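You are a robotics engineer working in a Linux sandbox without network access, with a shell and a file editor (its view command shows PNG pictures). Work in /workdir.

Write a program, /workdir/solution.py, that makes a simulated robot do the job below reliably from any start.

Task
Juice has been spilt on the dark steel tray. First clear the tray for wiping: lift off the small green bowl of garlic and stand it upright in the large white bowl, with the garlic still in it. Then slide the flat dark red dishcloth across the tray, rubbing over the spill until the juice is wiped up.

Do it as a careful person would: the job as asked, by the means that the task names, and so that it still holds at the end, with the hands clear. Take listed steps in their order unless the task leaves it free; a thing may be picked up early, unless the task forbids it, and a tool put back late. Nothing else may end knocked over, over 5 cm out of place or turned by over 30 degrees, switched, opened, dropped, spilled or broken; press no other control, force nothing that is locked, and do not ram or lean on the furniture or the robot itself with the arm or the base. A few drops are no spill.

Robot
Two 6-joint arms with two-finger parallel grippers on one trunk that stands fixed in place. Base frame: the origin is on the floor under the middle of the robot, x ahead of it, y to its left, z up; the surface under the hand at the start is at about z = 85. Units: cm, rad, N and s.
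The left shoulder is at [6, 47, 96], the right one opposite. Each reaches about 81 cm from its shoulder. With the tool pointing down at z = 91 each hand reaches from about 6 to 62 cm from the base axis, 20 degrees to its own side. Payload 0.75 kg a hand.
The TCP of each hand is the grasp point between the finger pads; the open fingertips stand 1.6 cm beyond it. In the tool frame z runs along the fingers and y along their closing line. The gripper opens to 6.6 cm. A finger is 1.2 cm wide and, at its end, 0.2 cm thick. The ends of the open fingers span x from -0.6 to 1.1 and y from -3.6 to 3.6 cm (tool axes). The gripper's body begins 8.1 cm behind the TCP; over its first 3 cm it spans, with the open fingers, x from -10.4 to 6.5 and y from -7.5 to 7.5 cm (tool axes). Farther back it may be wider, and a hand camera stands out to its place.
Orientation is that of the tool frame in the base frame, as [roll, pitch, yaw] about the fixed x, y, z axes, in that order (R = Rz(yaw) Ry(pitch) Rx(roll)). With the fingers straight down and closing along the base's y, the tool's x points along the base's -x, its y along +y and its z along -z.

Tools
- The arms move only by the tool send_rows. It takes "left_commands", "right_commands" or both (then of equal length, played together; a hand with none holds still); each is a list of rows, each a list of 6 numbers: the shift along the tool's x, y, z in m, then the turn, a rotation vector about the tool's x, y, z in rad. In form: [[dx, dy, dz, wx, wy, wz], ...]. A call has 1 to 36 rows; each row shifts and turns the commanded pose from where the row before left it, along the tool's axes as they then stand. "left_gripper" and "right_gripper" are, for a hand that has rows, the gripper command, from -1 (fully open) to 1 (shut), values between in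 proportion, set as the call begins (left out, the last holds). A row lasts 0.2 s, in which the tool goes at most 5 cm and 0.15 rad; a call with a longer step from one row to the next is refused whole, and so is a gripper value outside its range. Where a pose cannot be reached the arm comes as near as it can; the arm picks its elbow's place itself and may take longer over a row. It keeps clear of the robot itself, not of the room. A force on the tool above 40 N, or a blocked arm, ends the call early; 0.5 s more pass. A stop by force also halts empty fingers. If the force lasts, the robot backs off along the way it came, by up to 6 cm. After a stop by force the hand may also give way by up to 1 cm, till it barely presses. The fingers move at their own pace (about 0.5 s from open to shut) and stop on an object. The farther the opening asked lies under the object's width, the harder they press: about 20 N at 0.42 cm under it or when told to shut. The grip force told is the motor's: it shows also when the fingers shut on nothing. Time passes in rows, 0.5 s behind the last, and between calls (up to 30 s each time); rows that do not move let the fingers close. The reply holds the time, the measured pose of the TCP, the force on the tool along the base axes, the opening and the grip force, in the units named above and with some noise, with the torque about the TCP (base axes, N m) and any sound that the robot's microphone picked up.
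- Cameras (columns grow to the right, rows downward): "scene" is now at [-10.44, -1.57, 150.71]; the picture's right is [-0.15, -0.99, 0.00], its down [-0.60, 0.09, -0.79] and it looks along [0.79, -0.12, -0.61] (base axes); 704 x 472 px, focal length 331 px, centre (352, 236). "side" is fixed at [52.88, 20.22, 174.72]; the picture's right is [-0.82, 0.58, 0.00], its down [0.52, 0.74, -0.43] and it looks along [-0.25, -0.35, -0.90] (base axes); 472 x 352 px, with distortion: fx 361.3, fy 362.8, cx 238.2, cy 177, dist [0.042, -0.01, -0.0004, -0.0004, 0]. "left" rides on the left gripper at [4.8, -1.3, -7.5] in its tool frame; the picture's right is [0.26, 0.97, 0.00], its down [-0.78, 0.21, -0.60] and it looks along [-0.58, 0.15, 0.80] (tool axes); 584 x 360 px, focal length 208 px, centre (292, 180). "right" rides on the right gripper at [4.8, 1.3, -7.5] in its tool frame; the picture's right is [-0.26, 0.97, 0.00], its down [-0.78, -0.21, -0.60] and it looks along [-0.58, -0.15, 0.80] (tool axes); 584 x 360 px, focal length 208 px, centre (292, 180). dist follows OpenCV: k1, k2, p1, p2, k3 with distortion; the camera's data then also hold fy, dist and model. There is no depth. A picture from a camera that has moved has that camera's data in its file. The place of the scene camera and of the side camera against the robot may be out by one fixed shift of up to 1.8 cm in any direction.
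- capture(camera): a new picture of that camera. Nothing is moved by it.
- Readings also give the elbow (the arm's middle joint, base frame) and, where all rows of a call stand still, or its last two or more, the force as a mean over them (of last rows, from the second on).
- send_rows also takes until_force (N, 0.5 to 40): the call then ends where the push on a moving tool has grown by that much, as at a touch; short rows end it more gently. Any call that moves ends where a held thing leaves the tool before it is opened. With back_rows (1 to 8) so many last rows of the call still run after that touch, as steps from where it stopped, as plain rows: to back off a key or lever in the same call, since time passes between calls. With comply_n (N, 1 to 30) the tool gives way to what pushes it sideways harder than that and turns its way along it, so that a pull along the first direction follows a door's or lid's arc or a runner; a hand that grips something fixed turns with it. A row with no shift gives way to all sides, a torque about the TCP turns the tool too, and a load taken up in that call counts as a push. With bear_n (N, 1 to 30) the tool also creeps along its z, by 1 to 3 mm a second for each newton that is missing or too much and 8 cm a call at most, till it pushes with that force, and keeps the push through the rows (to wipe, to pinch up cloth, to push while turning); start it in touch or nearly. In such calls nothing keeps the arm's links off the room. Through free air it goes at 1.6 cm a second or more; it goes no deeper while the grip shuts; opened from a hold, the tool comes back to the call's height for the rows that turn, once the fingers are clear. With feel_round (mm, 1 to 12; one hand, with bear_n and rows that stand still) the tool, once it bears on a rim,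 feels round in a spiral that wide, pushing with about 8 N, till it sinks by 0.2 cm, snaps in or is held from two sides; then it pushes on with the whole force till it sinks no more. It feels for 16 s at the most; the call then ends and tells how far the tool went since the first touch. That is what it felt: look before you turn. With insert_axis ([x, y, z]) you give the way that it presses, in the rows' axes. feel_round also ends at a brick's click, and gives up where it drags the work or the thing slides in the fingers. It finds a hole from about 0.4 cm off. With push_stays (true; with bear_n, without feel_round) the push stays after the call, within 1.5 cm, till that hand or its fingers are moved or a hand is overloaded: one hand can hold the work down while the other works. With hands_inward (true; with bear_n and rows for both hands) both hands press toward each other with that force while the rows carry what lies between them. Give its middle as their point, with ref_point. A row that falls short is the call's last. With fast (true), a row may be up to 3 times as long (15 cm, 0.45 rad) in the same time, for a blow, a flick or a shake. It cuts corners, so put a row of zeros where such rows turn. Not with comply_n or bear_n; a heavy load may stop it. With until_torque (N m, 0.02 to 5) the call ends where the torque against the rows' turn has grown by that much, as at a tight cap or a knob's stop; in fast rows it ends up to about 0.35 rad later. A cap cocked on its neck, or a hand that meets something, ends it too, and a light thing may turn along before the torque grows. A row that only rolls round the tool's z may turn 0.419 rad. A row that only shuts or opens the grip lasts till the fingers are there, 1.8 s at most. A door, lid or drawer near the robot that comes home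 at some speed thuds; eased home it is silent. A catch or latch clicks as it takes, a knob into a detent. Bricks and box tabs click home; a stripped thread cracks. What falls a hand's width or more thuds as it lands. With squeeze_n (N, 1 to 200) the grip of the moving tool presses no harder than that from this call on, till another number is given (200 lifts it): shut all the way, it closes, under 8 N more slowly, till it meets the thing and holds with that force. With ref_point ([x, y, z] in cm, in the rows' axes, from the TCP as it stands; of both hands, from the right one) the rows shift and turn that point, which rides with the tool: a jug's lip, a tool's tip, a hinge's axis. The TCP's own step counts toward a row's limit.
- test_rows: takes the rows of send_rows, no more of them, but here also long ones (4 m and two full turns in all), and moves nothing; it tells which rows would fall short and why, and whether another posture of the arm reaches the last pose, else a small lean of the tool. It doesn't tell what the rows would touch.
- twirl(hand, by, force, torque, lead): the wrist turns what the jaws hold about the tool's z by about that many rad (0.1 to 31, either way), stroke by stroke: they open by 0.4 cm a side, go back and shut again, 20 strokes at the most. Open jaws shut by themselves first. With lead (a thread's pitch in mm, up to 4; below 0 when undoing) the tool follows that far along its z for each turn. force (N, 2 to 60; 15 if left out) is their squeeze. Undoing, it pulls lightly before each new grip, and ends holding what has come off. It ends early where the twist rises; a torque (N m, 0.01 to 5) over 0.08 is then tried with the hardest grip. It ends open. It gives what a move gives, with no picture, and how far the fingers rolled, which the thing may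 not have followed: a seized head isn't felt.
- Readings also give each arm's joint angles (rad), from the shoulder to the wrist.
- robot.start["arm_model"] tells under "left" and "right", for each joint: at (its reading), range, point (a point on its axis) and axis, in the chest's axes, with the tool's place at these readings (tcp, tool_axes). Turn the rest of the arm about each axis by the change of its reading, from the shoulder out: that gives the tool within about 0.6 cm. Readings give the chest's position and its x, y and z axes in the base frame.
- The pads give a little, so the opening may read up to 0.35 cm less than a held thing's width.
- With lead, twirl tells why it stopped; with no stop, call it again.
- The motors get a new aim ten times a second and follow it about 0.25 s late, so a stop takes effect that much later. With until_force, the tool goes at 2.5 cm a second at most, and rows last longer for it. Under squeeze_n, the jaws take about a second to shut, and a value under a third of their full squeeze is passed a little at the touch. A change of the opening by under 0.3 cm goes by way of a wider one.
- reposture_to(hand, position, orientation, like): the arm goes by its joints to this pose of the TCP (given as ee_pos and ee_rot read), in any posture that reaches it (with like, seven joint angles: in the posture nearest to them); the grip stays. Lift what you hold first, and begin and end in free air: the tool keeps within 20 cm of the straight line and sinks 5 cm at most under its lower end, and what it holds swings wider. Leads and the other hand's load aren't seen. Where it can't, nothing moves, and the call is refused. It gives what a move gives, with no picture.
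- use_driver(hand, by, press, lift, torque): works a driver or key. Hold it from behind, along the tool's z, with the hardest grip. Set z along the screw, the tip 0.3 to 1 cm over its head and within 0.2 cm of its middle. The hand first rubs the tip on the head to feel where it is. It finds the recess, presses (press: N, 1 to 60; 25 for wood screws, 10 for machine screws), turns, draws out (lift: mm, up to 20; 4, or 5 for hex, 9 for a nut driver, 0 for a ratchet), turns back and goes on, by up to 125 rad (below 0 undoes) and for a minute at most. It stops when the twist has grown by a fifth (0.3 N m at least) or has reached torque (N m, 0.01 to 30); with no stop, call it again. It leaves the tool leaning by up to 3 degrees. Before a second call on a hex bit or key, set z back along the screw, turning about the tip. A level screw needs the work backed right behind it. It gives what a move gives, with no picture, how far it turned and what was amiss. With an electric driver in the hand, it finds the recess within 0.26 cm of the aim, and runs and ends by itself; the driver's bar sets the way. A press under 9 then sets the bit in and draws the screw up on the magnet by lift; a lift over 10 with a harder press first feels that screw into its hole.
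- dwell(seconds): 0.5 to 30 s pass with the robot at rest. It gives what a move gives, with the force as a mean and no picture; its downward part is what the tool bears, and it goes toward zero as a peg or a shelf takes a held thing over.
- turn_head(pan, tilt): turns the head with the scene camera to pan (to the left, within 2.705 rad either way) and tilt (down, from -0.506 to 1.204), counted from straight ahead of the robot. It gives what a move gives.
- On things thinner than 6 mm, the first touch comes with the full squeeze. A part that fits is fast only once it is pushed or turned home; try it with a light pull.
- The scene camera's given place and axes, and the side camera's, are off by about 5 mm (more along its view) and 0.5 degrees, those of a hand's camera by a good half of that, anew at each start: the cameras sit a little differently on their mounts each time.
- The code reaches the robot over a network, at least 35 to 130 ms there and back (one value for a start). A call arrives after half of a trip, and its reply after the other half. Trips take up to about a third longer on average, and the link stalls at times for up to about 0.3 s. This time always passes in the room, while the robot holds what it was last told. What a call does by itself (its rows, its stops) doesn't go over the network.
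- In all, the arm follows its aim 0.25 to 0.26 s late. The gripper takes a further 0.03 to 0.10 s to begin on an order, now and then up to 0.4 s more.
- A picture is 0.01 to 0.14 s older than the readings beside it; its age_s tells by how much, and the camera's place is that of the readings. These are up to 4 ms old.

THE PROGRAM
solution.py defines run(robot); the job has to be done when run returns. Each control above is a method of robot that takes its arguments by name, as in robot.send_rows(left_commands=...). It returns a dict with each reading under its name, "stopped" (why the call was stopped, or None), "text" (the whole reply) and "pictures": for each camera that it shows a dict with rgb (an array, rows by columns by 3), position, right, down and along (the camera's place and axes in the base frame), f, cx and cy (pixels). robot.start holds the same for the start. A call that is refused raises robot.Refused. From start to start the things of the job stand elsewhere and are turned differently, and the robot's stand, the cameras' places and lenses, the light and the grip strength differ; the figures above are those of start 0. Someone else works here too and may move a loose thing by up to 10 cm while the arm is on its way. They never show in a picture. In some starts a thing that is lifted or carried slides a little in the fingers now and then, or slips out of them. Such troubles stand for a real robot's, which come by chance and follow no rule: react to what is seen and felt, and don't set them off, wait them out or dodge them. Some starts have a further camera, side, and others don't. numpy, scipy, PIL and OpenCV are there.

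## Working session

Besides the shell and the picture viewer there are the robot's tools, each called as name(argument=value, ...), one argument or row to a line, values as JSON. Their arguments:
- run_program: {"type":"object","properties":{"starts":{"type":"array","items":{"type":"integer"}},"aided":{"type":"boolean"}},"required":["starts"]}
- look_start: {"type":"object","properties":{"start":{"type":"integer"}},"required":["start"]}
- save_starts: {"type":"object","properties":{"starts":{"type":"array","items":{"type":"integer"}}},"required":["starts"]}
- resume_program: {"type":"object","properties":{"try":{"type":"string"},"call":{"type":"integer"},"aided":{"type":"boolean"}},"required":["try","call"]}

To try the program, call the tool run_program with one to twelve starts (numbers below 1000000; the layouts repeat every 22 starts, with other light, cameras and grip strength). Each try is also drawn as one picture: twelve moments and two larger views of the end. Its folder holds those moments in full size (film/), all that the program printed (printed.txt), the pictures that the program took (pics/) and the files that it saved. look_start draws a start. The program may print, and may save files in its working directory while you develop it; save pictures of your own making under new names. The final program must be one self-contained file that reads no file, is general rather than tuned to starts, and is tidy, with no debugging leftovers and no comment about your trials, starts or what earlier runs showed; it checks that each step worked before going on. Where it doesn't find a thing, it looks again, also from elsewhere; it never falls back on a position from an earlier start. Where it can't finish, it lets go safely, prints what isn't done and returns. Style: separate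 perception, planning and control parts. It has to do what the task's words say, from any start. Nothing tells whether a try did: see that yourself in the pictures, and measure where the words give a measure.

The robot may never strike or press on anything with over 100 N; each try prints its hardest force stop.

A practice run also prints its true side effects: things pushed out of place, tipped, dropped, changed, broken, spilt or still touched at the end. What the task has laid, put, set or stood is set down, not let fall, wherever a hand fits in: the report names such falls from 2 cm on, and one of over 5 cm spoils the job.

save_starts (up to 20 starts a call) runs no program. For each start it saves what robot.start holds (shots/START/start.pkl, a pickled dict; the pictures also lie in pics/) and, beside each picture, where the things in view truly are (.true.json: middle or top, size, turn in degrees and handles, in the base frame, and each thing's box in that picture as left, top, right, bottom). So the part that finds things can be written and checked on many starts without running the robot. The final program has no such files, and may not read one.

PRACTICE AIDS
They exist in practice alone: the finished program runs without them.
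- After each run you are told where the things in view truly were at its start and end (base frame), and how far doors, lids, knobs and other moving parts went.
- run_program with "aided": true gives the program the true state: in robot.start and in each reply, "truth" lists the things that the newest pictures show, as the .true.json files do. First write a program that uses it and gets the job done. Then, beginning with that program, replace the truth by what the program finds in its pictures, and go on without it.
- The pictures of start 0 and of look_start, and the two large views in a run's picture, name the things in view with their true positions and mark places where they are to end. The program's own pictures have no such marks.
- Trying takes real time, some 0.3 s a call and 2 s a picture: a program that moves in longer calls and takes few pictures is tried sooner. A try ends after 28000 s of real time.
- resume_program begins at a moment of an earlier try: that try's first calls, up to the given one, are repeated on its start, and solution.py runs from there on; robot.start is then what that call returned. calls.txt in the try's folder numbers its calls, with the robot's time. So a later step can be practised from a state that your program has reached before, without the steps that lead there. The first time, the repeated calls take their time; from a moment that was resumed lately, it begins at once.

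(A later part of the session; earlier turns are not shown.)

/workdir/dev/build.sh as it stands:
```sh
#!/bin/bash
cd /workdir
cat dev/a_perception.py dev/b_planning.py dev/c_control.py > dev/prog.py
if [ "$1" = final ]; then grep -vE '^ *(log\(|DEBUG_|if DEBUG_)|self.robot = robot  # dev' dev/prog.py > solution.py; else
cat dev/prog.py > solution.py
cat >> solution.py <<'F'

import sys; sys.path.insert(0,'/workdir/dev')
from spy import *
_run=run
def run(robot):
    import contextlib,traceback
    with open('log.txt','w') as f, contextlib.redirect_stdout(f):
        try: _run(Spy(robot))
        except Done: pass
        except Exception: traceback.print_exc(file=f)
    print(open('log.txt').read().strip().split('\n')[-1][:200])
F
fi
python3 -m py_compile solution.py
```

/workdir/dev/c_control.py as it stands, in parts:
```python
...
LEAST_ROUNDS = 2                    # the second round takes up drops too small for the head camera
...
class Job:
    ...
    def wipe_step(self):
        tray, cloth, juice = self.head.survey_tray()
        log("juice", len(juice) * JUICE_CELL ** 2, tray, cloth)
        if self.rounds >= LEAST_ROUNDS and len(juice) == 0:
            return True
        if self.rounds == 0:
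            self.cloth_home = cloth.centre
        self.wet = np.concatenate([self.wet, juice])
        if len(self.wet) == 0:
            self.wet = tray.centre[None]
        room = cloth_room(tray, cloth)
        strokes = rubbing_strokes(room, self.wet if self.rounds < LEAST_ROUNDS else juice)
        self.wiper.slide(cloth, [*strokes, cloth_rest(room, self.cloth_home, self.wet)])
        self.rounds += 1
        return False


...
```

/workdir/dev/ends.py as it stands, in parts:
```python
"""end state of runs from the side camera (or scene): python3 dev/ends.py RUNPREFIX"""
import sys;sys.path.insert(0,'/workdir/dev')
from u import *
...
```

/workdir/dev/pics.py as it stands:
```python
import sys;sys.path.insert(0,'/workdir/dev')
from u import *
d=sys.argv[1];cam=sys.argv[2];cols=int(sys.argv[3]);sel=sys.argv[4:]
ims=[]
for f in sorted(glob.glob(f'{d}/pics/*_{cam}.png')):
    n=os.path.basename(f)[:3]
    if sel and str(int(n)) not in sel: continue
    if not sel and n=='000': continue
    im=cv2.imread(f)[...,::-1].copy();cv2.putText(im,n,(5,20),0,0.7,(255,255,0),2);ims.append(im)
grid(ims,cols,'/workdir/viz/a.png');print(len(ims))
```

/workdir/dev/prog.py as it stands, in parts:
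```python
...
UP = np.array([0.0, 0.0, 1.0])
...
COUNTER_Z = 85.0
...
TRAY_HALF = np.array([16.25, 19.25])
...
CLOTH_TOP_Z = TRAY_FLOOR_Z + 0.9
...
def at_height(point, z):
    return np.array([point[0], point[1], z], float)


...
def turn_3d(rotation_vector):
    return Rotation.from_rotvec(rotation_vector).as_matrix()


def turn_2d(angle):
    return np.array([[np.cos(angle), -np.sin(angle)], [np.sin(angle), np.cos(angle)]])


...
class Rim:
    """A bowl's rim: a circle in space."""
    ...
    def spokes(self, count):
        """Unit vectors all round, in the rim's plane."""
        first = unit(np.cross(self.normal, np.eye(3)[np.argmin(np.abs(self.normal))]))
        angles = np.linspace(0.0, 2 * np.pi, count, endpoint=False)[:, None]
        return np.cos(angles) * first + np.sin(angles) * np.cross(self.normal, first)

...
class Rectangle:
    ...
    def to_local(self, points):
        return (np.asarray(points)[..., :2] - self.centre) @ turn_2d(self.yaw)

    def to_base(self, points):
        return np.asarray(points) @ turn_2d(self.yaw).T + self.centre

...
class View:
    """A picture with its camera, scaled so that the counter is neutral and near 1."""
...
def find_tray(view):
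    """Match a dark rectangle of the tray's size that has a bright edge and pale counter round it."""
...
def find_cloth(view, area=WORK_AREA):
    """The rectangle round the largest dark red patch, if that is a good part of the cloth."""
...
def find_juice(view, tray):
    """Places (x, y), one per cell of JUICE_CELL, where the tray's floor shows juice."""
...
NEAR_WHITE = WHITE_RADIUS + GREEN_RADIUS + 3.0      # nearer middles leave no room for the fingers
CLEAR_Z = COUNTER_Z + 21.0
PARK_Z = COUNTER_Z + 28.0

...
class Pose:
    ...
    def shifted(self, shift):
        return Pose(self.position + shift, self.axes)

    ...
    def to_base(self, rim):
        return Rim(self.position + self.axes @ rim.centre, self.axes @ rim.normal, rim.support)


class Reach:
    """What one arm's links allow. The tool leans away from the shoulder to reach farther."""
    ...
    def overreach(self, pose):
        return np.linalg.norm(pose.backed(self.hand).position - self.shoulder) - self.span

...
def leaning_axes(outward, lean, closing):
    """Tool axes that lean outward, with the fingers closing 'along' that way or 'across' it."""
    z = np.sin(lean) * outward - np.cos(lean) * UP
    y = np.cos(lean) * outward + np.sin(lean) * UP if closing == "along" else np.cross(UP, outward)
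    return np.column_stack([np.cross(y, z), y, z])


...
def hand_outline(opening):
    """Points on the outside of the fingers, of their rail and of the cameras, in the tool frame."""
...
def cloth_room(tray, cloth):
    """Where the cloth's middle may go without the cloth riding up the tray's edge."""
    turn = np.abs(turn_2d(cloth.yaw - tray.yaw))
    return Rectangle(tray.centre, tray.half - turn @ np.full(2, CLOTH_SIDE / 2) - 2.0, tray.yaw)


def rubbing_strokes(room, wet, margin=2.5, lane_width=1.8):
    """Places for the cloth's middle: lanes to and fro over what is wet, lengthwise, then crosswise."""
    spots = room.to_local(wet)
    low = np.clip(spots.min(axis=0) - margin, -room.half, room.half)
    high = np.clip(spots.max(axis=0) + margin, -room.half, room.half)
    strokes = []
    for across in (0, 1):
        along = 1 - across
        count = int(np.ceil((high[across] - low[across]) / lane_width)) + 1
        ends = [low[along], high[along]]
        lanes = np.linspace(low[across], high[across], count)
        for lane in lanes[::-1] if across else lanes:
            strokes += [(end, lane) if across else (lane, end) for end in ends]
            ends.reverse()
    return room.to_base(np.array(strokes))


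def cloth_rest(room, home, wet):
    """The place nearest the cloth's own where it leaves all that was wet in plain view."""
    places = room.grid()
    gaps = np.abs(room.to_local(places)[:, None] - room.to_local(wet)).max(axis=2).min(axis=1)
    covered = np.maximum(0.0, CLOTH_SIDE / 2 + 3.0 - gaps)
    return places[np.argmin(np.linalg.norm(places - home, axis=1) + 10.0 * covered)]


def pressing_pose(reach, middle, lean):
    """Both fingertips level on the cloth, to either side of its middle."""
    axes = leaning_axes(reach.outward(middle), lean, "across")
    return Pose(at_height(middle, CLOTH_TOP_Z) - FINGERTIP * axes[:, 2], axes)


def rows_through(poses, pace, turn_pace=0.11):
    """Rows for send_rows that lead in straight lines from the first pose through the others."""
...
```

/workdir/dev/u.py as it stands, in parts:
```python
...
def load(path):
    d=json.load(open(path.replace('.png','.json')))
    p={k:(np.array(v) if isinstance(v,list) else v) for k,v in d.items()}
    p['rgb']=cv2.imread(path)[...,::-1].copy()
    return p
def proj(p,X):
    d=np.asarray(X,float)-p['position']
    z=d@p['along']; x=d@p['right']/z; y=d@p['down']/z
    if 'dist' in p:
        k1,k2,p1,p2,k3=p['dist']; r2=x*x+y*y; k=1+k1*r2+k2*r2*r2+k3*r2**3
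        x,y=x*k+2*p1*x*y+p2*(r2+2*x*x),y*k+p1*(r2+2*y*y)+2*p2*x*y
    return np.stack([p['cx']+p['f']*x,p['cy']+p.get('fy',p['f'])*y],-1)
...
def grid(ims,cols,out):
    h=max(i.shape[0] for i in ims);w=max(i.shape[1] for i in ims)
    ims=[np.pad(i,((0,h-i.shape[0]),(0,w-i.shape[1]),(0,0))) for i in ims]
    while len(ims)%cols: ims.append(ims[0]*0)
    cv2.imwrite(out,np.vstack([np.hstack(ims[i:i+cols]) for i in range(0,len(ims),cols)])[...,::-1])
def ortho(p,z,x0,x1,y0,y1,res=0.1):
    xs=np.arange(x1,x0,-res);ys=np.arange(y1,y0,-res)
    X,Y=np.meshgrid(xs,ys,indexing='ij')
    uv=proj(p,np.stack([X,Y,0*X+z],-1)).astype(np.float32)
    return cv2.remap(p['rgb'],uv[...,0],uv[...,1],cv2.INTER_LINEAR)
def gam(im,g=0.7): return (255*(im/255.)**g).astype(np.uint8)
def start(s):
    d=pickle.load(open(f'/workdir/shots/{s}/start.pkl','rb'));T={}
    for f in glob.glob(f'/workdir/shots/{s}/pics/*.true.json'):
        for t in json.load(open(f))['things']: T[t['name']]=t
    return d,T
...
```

View /workdir/viz/a.png

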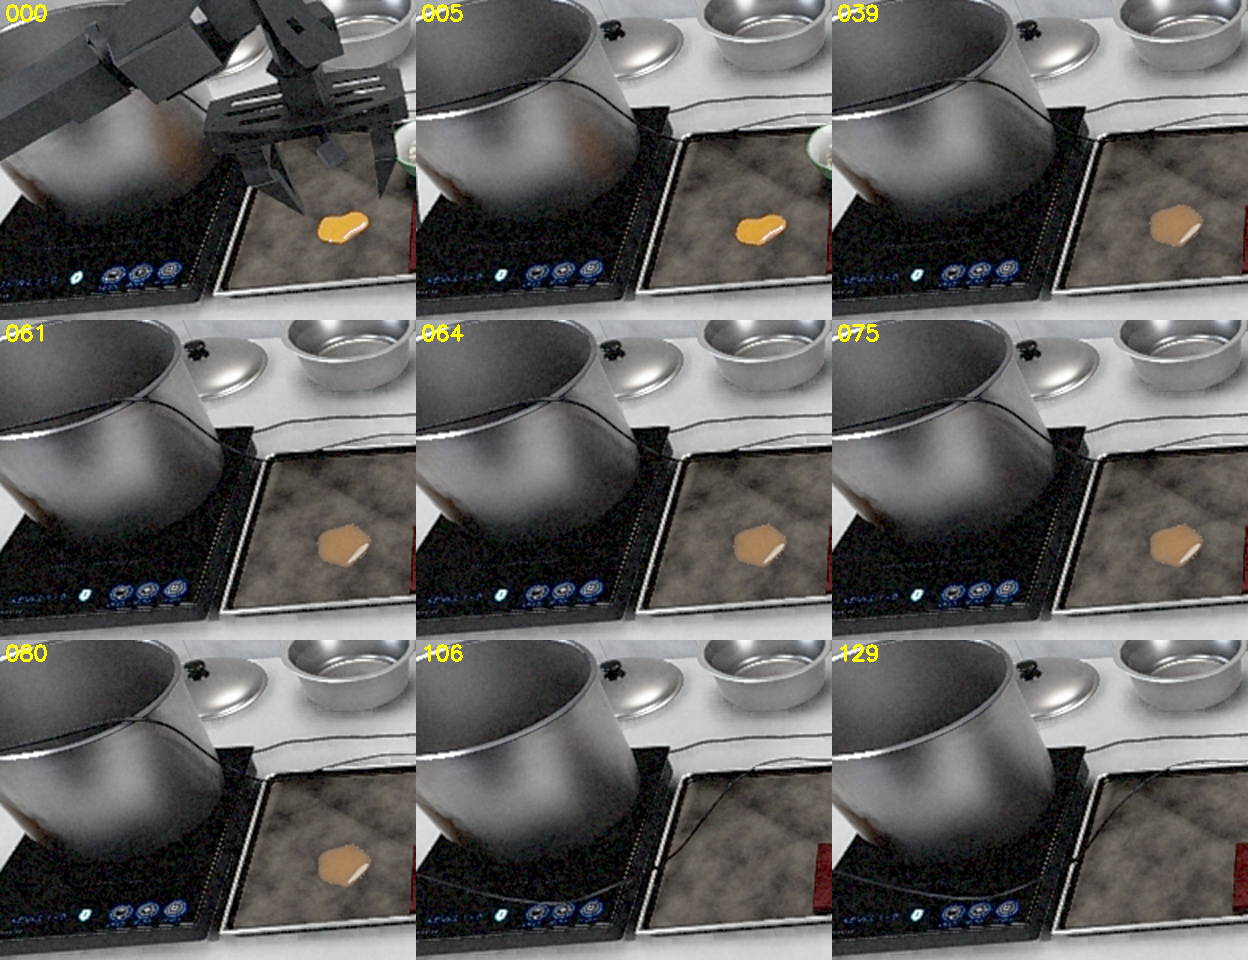

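```bash
cd /workdir; python3 - <<'E'
import sys;sys.path.insert(0,'dev')
from u import *
a=load('runs/019_start102/pics/005_scene.png');b=load('runs/018_start8/pics/000_side.png')
fs=sorted(glob.glob('runs/018_start17/pics/*_side.png'));print(fs, sorted(glob.glob('runs/018_start1[089]/pics/*_side.png'))[:3])
E
ls runs/019_start102/film; grep -n "left" runs/019_start102/calls.txt | sed -n 22,40p | cut -c1-200; python3 -c "
import json
for t in json.load(open('shots/14/pics/000_scene.true.json'))['things']:
    if 'cord' in t['name'] or 'pot' in t['name']: print(t)"
```

```text
['runs/018_start17/pics/000_side.png', 'runs/018_start17/pics/006_side.png', 'runs/018_start17/pics/045_side.png', 'runs/018_start17/pics/051_side.png', 'runs/018_start17/pics/077_side.png', 'runs/018_start17/pics/101_side.png'] ['runs/018_start10/pics/000_side.png', 'runs/018_start10/pics/006_side.png', 'runs/018_start10/pics/042_side.png']
00_0s.png
01_14s.png
02_30s.png
03_44s.png
04_63s.png
05_75s.png
06_86s.png
07_98s.png
08_122s.png
09_141s.png
10_176s.png
11_195s.png
{'name': 'chopper cord', 'centre': [57.8, 22.8, 95.5], 'corners': [[74.1, -18.0, 90.5], [35.6, 68.1, 107.8], [35.6, 68.1, 107.8], [67.5, -17.5, 85.3]], 'top_z': 110.6, 'box': [133, 230, 312, 262]}
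```

```bash
cd /workdir; python3 - <<'E'
import sys;sys.path.insert(0,'dev')
from u import *
ims=[]
for f in ('runs/018_start17/pics/051_side.png','runs/018_start10/pics/006_side.png'):
    p=load(f);print(p['position'])
    im=cv2.resize(gam(p['rgb'],0.5),None,fx=1.5,fy=1.5,interpolation=cv2.INTER_CUBIC)
    for z,col in((105,(255,0,255)),):
        for x in range(30,80,10):
            for y in range(10,70,10):
                u,v=proj(p,[x,y,z])*1.5
                if 0<u<700 and 0<v<520: cv2.circle(im,(int(u),int(v)),2,col,-1);cv2.putText(im,f'{x},{y}',(int(u)+2,int(v)),0,0.3,col,1)
    ims.append(im)
for f in ('08_122s','10_176s'):
    im=cv2.imread(f'runs/019_start102/film/{f}.png')[...,::-1];print(im.shape)
    h,w=im.shape[:2]
    ims.append(cv2.resize(gam(im[h//8:h*5//8+20,:w//2],0.5),(708,528),interpolation=cv2.INTER_CUBIC))
grid(ims,2,'viz/a.png')
E
```

```text
[ 65.5   12.56 196.9 ]
[ 37.44  30.55 198.04]
(400, 640, 3)
(400, 640, 3)
```

View /workdir/viz/a.png

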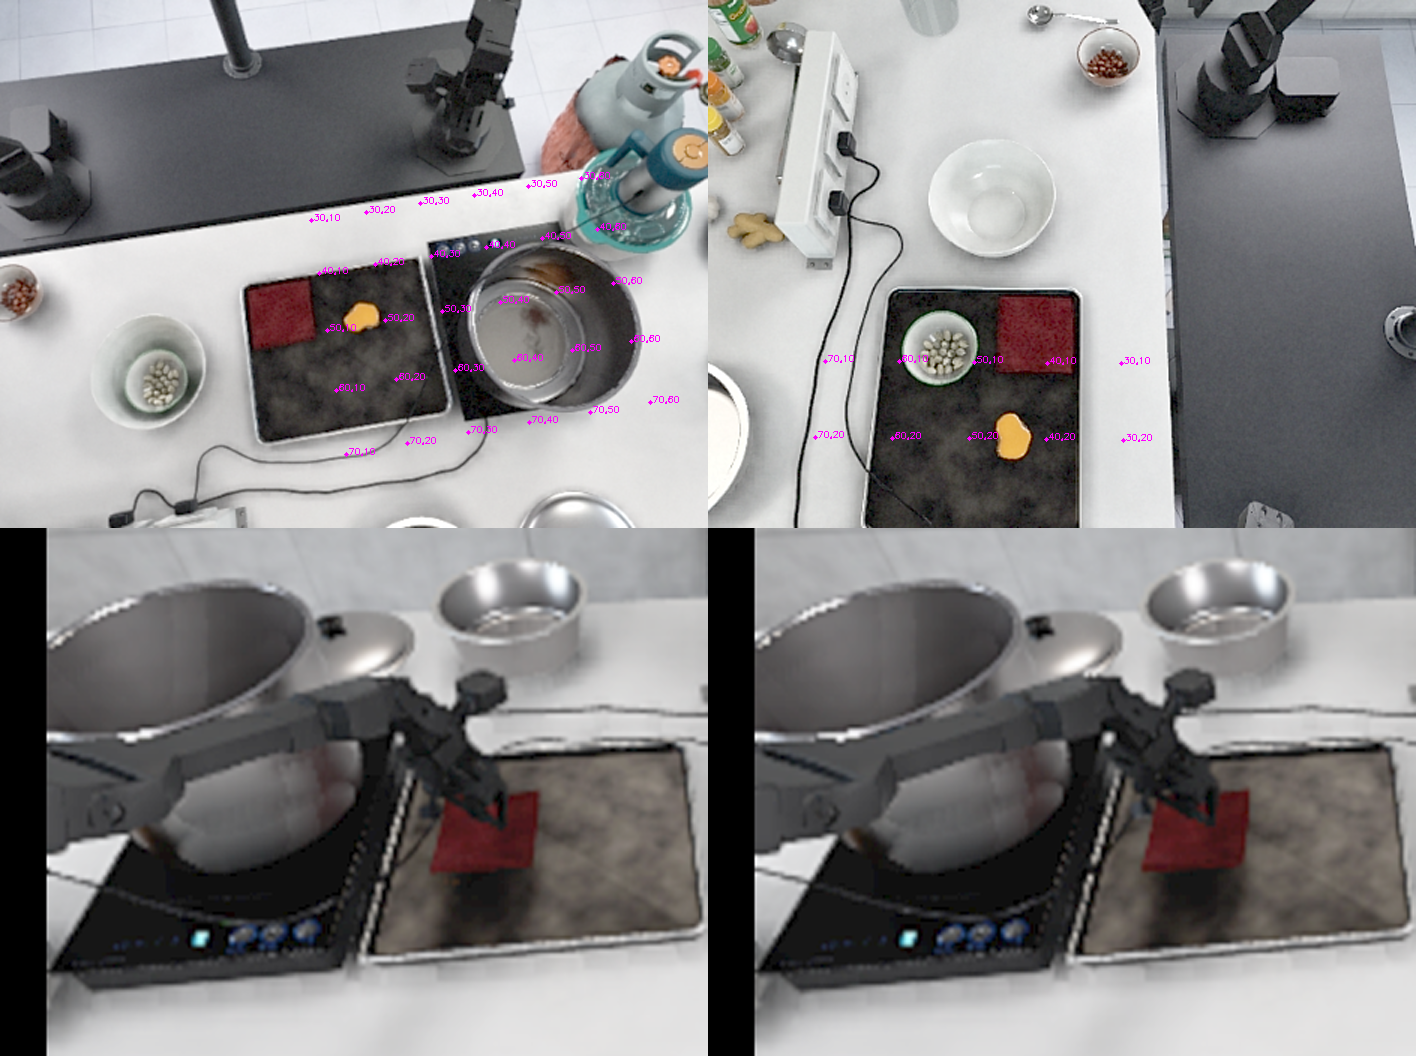

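```bash
cd /workdir; cat > dev/t7.py <<'E'
import sys;sys.path.insert(0,'/workdir/dev')
from u import *
X,Y,Z=np.meshgrid(np.arange(36,72,.5),np.arange(14,56,2.),np.arange(85.5,113,.5),indexing='ij')
P=np.stack([X,Y,Z],-1);acc={'side':0,'scene':0};n={'side':0,'scene':0}
fs=[f for f in glob.glob('runs/01[2478]*/pics/00[56]_s*.png') if int(f.split('start')[1].split('/')[0])%22 not in(8,11,16,3,21)]
for f in fs:
    p=load(f);g=np.log(p['rgb'].mean(2).astype(np.float32)+12)
    bh=cv2.morphologyEx(g,cv2.MORPH_BLACKHAT,np.ones((5,5)));bh=cv2.GaussianBlur(np.clip(bh-.1,0,.5),(0,0),1.5)
    uv=proj(p,P).astype(np.float32).reshape(X.shape[0],-1,2)
    k=f.split('_')[-1][:-4];acc[k]=acc[k]+cv2.remap(bh,uv[...,0],uv[...,1],cv2.INTER_LINEAR).reshape(X.shape);n[k]+=1
S=np.sqrt(acc['side']/n['side']*acc['scene']/n['scene']);print(n)
ims=[]
for j in range(X.shape[1]):
    im=np.clip(S[:,j].T[::-1]*2500,0,255).astype(np.uint8);im=cv2.resize(im,None,fx=3,fy=3);im=np.dstack([im]*3).copy()
    cv2.putText(im,str(Y[0,j,0]),(2,12),0,0.45,(255,255,0),1);ims.append(np.pad(im,((1,1),(1,1),(0,0)),constant_values=90))
grid(ims,6,'viz/a.png')
E
python3 dev/t7.py
```

```text
{'side': 21, 'scene': 21}
```

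View /workdir/viz/a.png

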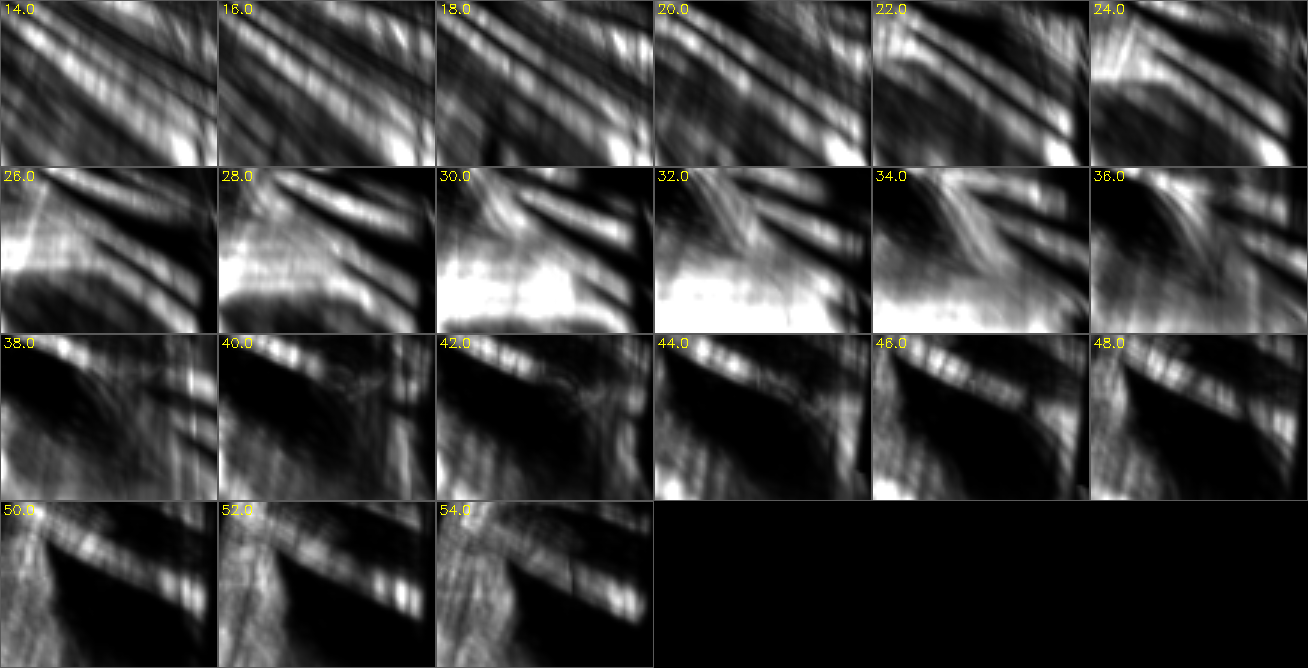

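```bash
cd /workdir; for d in runs/003_start4 runs/004_start4 runs/005_start4 runs/006_start6 runs/007_start6 runs/008_start4; do echo == $d; grep -nE "margin|lane|bear_n" $d/solution.py | cut -c1-150 | head -5; cat $d/printed.txt $d/log.txt 2>/dev/null | grep -iE "juice" | cut -c1-100 | head -6; done; grep -nE "scene" runs/019_start102/calls.txt | cut -c1-100
```

```text
== runs/003_start4
== runs/004_start4
== runs/005_start4
== runs/006_start6
21:    r=H.go(hold=8,bear_n=5,tag='bear'); print(r['text'])
24:        r=H.go(H.p+d,step=1,bear_n=5,tag='slide'); 
== runs/007_start6
27:    r=H.go(hold=8,bear_n=4,tag='bear')
31:        path(H,[o+[43.5,8],o+[44,22.5],o+[43.5,8],o+[43,3.5]],1.5,bear_n=4)
== runs/008_start4
60:        """Unit vectors all round, in the rim's plane."""
82:    def contains(self, points, margin=0.0):
83:        return np.all(np.abs(self.to_local(points)) <= self.half - margin, axis=-1)
110:        """The picture laid on a level plane: each cell's place and colour."""
209:    # Places in the plane are complex numbers here, and edge directions doubled angles.
 * juice 0.00 Rectangle(centre=array([50.3, 12.7]), half=array([16.25, 19.25]), yaw=np.float64(0.0))
 * juice 40.69 Rectangle(centre=array([50.3, 12.7]), half=array([16.25, 19.25]), yaw=np.float64(0.0)
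 * juice 0.00 Rectangle(centre=array([50.3, 12.7]), half=array([16.25, 19.25]), yaw=np.float64(0.0))
 * juice 0.00 Rectangle(centre=array([50.3, 12.7]), half=array([16.25, 19.25]), yaw=np.float64(0.0))
 * juice 0.00 Rectangle(centre=array([50.3, 12.7]), half=array([16.25, 19.25]), yaw=np.float64(0.0))
```

```bash
cd /workdir; sed -n 24,40p runs/007_start6/solution.py | cut -c1-160; ls runs/007_start6/pics | grep -E "s(cene|ide).png" | tr '\n' ' '; sed -n 60,72p runs/019_start102/calls.txt | cut -c1-100; python3 - <<'E'
import sys;sys.path.insert(0,'dev')
from u import *
fs=sorted(glob.glob('runs/007_start6/pics/*_side.png')) or sorted(glob.glob('runs/007_start6/pics/*_scene.png'))
ims=[]
for f in fs:
    im=gam(ortho(load(f),85.4,32,62,-8,32,0.1),0.5).copy();cv2.putText(im,os.path.basename(f),(5,15),0,0.45,(255,0,255),1);ims.append(im)
grid(ims,3,'viz/a.png')
E
```

```text
    c=c-1.6*R1[:,2]
    H.go([*c[:2],98],R1,grip=5); show(robot,'left',N)
    H.go([*c[:2],88.5],step=1)
    r=H.go(hold=8,bear_n=4,tag='bear')
    show(robot,'left',N)
    o=H.p[:2]-T['dark red dishcloth']['centre'][:2]
    for k in range(5):
        path(H,[o+[43.5,8],o+[44,22.5],o+[43.5,8],o+[43,3.5]],1.5,bear_n=4)
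        show(robot,'side',N);robot.capture(camera='scene')
    H.go(H.p+[0,0,14],tag='up')
    H.go([22,30,112],tag='away')
    show(robot,'scene',N);show(robot,'side',('dark steel tray',))
000_scene.png 000_side.png 012_side.png 013_scene.png 016_side.png 017_scene.png 020_side.png 021_scene.png 024_side.png 025_scene.png 028_side.png 029_scene.png 032_scene.png 033_side.png 60 76.1 s send_rows
61 78.3 s send_rows
62 80.5 s send_rows
63 80.6 s capture
64 83.3 s send_rows
65 83.4 s capture
66 85.7 s send_rows
67 85.8 s capture
68 89.9 s send_rows
69 90.0 s capture
70 91.3 s send_rows
71 91.4 s capture
72 93.0 s send_rows
```

View /workdir/viz/a.png

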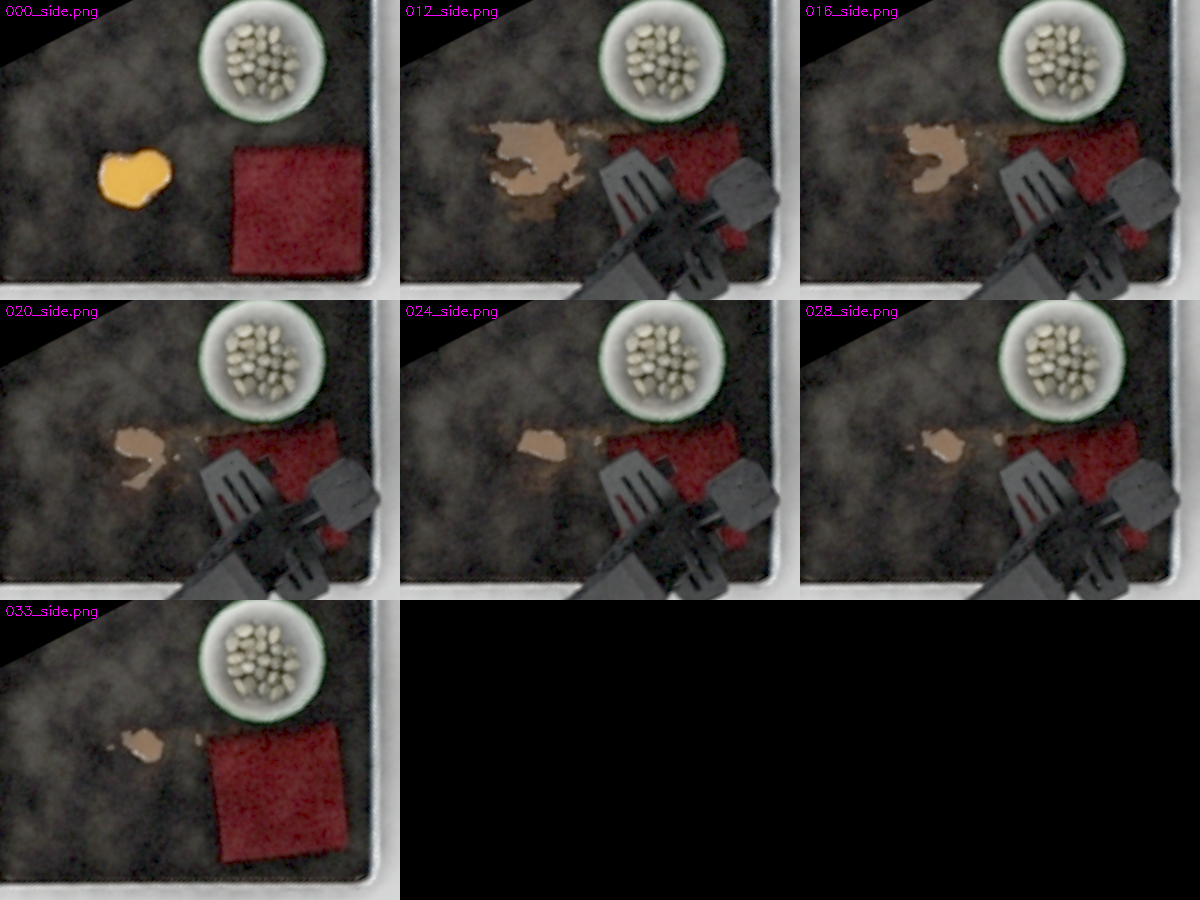

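```bash
cd /workdir; python3 - <<'E'
import sys;sys.path.insert(0,'dev')
from u import *
np.set_printoptions(precision=1,suppress=True)
p=load('runs/019_start102/pics/005_scene.png');c=proj(p,[50,35,95]).astype(int);x0=max(0,c[0]-130);y0=max(0,c[1]-110)
s=load('runs/018_start17/pics/051_side.png')
side=np.array([(372,452),(392,437),(408,415),(422,385),(440,352),(455,325),(472,298),(495,265)])/1.5
sd=np.concatenate([np.linspace(a,b,30) for a,b in zip(side,side[1:])])
for u,v in [(560,80),(580,85),(600,97),(620,112),(635,124),(650,133),(665,139),(680,142),(720,139)]:
    px=np.array([(u-416)/1.6+x0,v/1.6+y0]);d=p['along']+(px[0]-p['cx'])/p['f']*p['right']+(px[1]-p['cy'])/p['f']*p['down']
    X=p['position']+np.linspace(50,120,700)[:,None]*d
    e=np.linalg.norm(proj(s,X)[:,None]-sd,axis=2).min(1);print(X[e.argmin()],round(e.min(),1))
E
for d in runs/018_start1[789] runs/018_start20; do python3 - $d <<'E'
import sys;sys.path.insert(0,'dev')
from u import *
import prog;from prog import *
fs=sorted(glob.glob(sys.argv[1]+'/pics/*_scene.png'));v=View(load(fs[-3]));t=find_tray(v);j=find_juice(v,t)-t.centre+(50.5,13.1);print(j.min(0),j.max(0))
E
done
```

```text
[ 48.2  35.3 111.6] 0.2
[ 49.4  34.1 110. ] 0.3
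[ 50.7  33.3 107.4] 0.2
[ 51.7  32.4 104.4] 0.3
[ 52.7  31.8 101.7] 0.2
[53.8 31.  99.3] 0.2
[55.2 30.1 97. ] 0.1
[56.7 28.9 95.2] 0.3
[61.9 25.1 91.2] 0.2
[41.75 14.1 ] [48.25 21.6 ]
[42.  14.6] [49.5  21.35]
[41.5  13.85] [48.25 21.6 ]
[42.  13.6] [48.5 21.1]
```

```bash
cd /workdir; python3 - <<'E'
import sys;sys.path.insert(0,'dev')
from u import *
import prog;from prog import *
for d in sorted(glob.glob('runs/019*')):
    o=[]
    for f in sorted(glob.glob(d+'/pics/*_scene.png'))[-3:]:
        c=find_cloth(View(load(f)));o.append(f'{c.centre.round(1)} {np.degrees(c.yaw):.0f}')
    print(d[-3:],*o,sep=' | ')
E
python3 dev/pics.py runs/019_start106 left 3 $(ls runs/019_start106/pics | grep left.png | tail -10 | head -6 | cut -c1-3 | sed 's/^0*//'); python3 -c "
import cv2;im=cv2.imread('viz/a.png');cv2.imwrite('viz/a.png',cv2.resize((255*(im/255.)**.6).astype('uint8'),None,fx=.75,fy=.75,interpolation=cv2.INTER_AREA))"
```

```text
100 | [42.6  2.6] 0 | [43.1  3.9] -1 | [43.3  4.2] -1
101 | [42.7  2.7] 0 | [43.2  4. ] -2 | [44.   4.1] -4
102 | [44.   2.2] 0 | [44.4  4.1] 0 | [44.7  3.7] -0
103 | [41.6  1.3] 0 | [42.3  2.6] 0 | [42.5  2.6] 0
104 | [47.8  2.8] 0 | [48.3  4. ] -2 | [48.7  4.3] -4
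105 | [42.4  1.9] 0 | [42.8  3.3] -1 | [43.1  3.2] -2
106 | [41.2  2.5] 0 | [41.8  3.9] 9 | [42.9  5.2] 18
107 | [41.9  1.4] -0 | [42.6  3.6] 0 | [42.4  3.2] 0
108 | [42.5  2.5] -1 | [42.9  3.6] 0 | [43.2  3.5] -1
109 | [41.3 -4.1] 0 | [42.2 -2.9] -2 | [43.  -2.6] -4
110 | [41.7  2.1] -1 | [42.9  2.6] -3 | [43.1  3. ] -3
111 | [40.7  2.9] -1 | [41.1  3.4] -1 | [41.6  3.9] -1
6
```

View /workdir/viz/a.png

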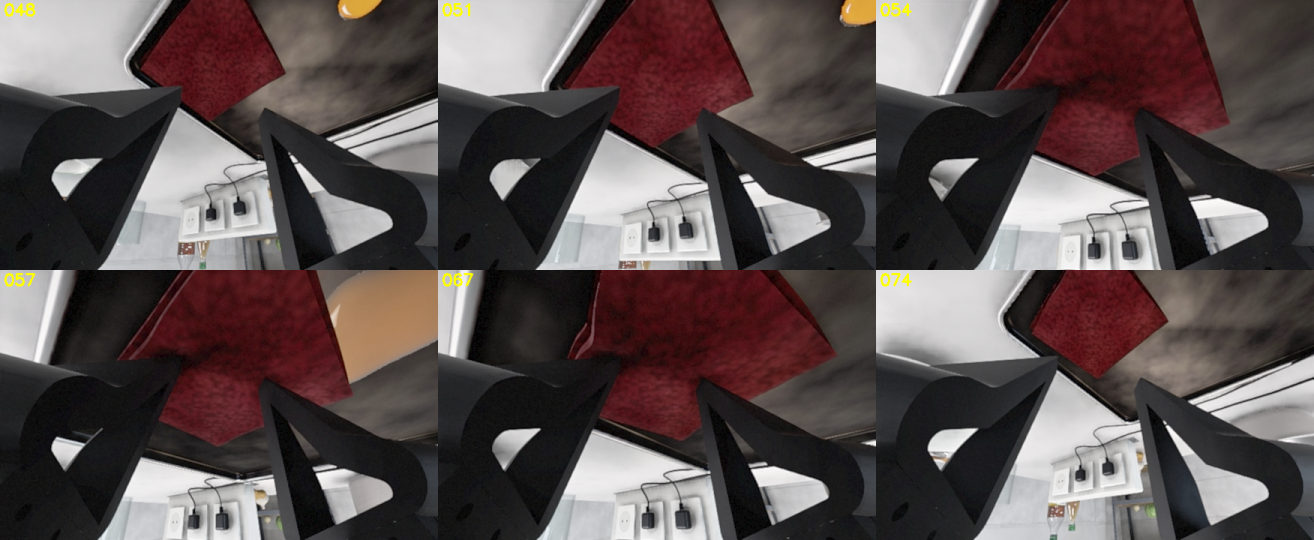

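```bash
cd /workdir; python3 - <<'E'
p='dev/b_planning.py';s=open(p).read()
old=s[s.index('def rubbing_strokes'):s.index('def cloth_rest')]
new='''def rubbing_strokes(reach, room, wet):
    """Places for the cloth's middle: lanes to and fro within the outline of what is wet, then crosswise."""
    outward = reach.outward(wet.mean(axis=0))
    axes = turn_2d(np.arctan2(outward[1], outward[0]))
    fringe = RUB_MARGINS * Rim(np.zeros(3), UP).spokes(24)[:, :2]
    spots = ((wet @ axes)[:, None] + fringe).reshape(-1, 2)
    strokes = []
    for across in (0, 1):
        low, high = spots[:, across].min(), spots[:, across].max()
        lanes = np.linspace(low, high, int(np.ceil((high - low) / LANE_WIDTH)) + 1)
        for index, lane in enumerate(lanes[::-1] if across else lanes):
            along = spots[np.abs(spots[:, across] - lane) <= LANE_WIDTH / 2, 1 - across]
            ends = sorted((along.min(), along.max()), reverse=index % 2 == 1) if len(along) else []
            strokes += [(end, lane) if across else (lane, end) for end in ends]
    return room.to_base(np.clip(room.to_local(np.array(strokes) @ axes.T), -room.half, room.half))


'''
s=s.replace(old,new)
s=s.replace("CLEAR_Z = COUNTER_Z + 21.0\n","""RUB_MARGINS = np.array([2.5, 1.0])  # round the juice: outward, and sideways, where the fingertips add to it
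LANE_WIDTH = 1.3
CLEAR_Z = COUNTER_Z + 21.0
""")
open(p,'w').write(s)
p='dev/c_control.py';s=open(p).read()
s=s.replace("rubbing_strokes(room, self.wet if self.rounds < LEAST_ROUNDS else juice)","rubbing_strokes(self.wiper.arm.reach, room, self.wet)")
open(p,'w').write(s)
E
dev/build.sh; cat > dev/t8.py <<'E'
import sys;sys.path.insert(0,'/workdir/dev')
from u import *
import prog,final_v1;from prog import *
d,T=start(0);R=Reach(d,'left')
cord=np.array([(48.2,35.3,111.6),(50.7,33.3,107.4),(52.7,31.8,101.7),(53.8,31,99.3),(55.2,30.1,97),(56.7,28.9,95.2),(62,25,91)])
cord=np.concatenate([np.linspace(a,b,8) for a,b in zip(cord,cord[1:])])
H=np.concatenate([hand_outline(5.0),[(x,y,z) for x in(-3,0,3) for y in np.linspace(-7.5,7.5,9) for z in(-8.5,-10)]])
for dr in ('018_start17','018_start18','019_start102'):
    fs=sorted(glob.glob(f'runs/{dr}/pics/*_scene.png'));v=View(load(fs[-3]));t=find_tray(v);wet=find_juice(v,t)-t.centre+(50.5,13.1)
    tray=Rectangle(np.array([50.5,13.1]),TRAY_HALF,0.);cl=Rectangle(np.array([41.7,1.8]),np.full(2,6.25),0.);room=cloth_room(tray,cl)
    for m in (None,(2.5,2.5),(2.5,1.5),(2.5,1.0),(2,0.5)):
        if m is None: S=final_v1.rubbing_strokes(room,wet)
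        else: prog.RUB_MARGINS=np.array(m);S=rubbing_strokes(R,room,wet)
        po=pressing_pose(R,cl.centre,np.radians(15));P=np.concatenate([H@po.axes.T+po.position+at_height(s-cl.centre,0) for s in S])
        print(dr,m,'cord %.1f'%np.linalg.norm(P[:,None]-cord,axis=2).min(),'pot %.1f'%(np.linalg.norm(P[:,:2]-(55.5,47.4),axis=1).min()-13),'path %.0f'%np.linalg.norm(np.diff(S,axis=0),axis=1).sum(),len(rows_through([po.shifted(at_height(s,0)) for s in S],1.5)))
E
python3 dev/t8.py
```

```text
018_start17 None cord 0.8 pot 1.2 path 177 136
018_start17 (2.5, 2.5) cord 1.4 pot 2.4 path 224 172
018_start17 (2.5, 1.5) cord 2.4 pot 2.9 path 192 147
018_start17 (2.5, 1.0) cord 2.9 pot 3.4 path 186 141
018_start17 (2, 0.5) cord 3.3 pot 3.9 path 157 120
018_start18 None cord 0.5 pot 1.3 path 189 145
018_start18 (2.5, 2.5) cord 1.2 pot 2.1 path 223 163
018_start18 (2.5, 1.5) cord 1.9 pot 2.9 path 197 149
018_start18 (2.5, 1.0) cord 2.3 pot 3.3 path 181 137
018_start18 (2, 0.5) cord 2.7 pot 3.8 path 153 115
019_start102 None cord 0.4 pot 1.3 path 202 152
019_start102 (2.5, 2.5) cord 0.7 pot 1.7 path 243 179
019_start102 (2.5, 1.5) cord 1.5 pot 2.6 path 217 160
019_start102 (2.5, 1.0) cord 1.6 pot 2.9 path 201 151
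019_start102 (2, 0.5) cord 2.0 pot 3.4 path 172 130
```

```bash
cd /workdir; grep -h pressing runs/018*/log.txt | head -14 | cut -c1-60 | tr '\n' ' '; cat >> dev/t8.py <<'E'
print()
prog.RUB_MARGINS=np.array([2.5,1.5]);S=rubbing_strokes(R,room,wet)
for dx in (0,5):
  for turn in (0,15,30,45,-45,-90):
    out=turn_3d(np.radians(turn)*UP)@R.outward(cl.centre+(dx,0))
    for lean in np.arange(15,60):
        ax=leaning_axes(out,np.radians(lean),'across');po=Pose(at_height(cl.centre+(dx,0),CLOTH_TOP_Z)-1.6*ax[:,2],ax)
        if R.overreach(po.shifted(8*UP))<0:break
    P=np.concatenate([H@po.axes.T+po.position+at_height(s-cl.centre-(dx,0),0) for s in S])
    print(dx,turn,'lean',lean,'cord %.1f'%np.linalg.norm(P[:,None]-cord,axis=2).min(),'pot %.1f'%(np.linalg.norm(P[:,:2]-(55.5,47.4),axis=1).min()-13))
E
python3 dev/t8.py | tail -13
```

```text
 * pressing [42.04  2.43 87.59] 15.00  * pressing [42.96  3.81 87.59] 15.00  * pressing [42.07  1.77 87.82] 15.00  * pressing [43.33  2.58 87.85] 15.00  * pressing [40.99  2.29 87.84] 15.00  * pressing [41.63  2.62 87.85] 15.00  * pressing [41.59  2.5  87.57] 15.00  * pressing [42.5   3.38 87.55] 15.00  * pressing [41.68  2.33 87.38] 15.00  * pressing [42.44  3.79 87.38] 15.00  * pressing [42.01 -3.96 87.98] 23.59  * pressing [42.99 -3.31 87.99] 23.59  * pressing [47.49 -0.22 88.02] 22.45  * pressing [47.95  0.92 88.01] 22.45 
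0 0 lean 15 cord 1.5 pot 2.6
0 15 lean 15 cord 2.1 pot 3.4
0 30 lean 15 cord 2.2 pot 4.5
0 45 lean 16 cord 3.2 pot 4.6
0 -45 lean 16 cord 1.0 pot 3.0
0 -90 lean 59 cord 0.5 pot -1.7
5 0 lean 20 cord 1.5 pot 2.3
5 15 lean 20 cord 2.1 pot 3.7
5 30 lean 23 cord 3.0 pot 4.6
5 45 lean 28 cord 5.3 pot 5.5
5 -45 lean 28 cord 0.4 pot 1.8
5 -90 lean 59 cord 0.4 pot -1.6
```

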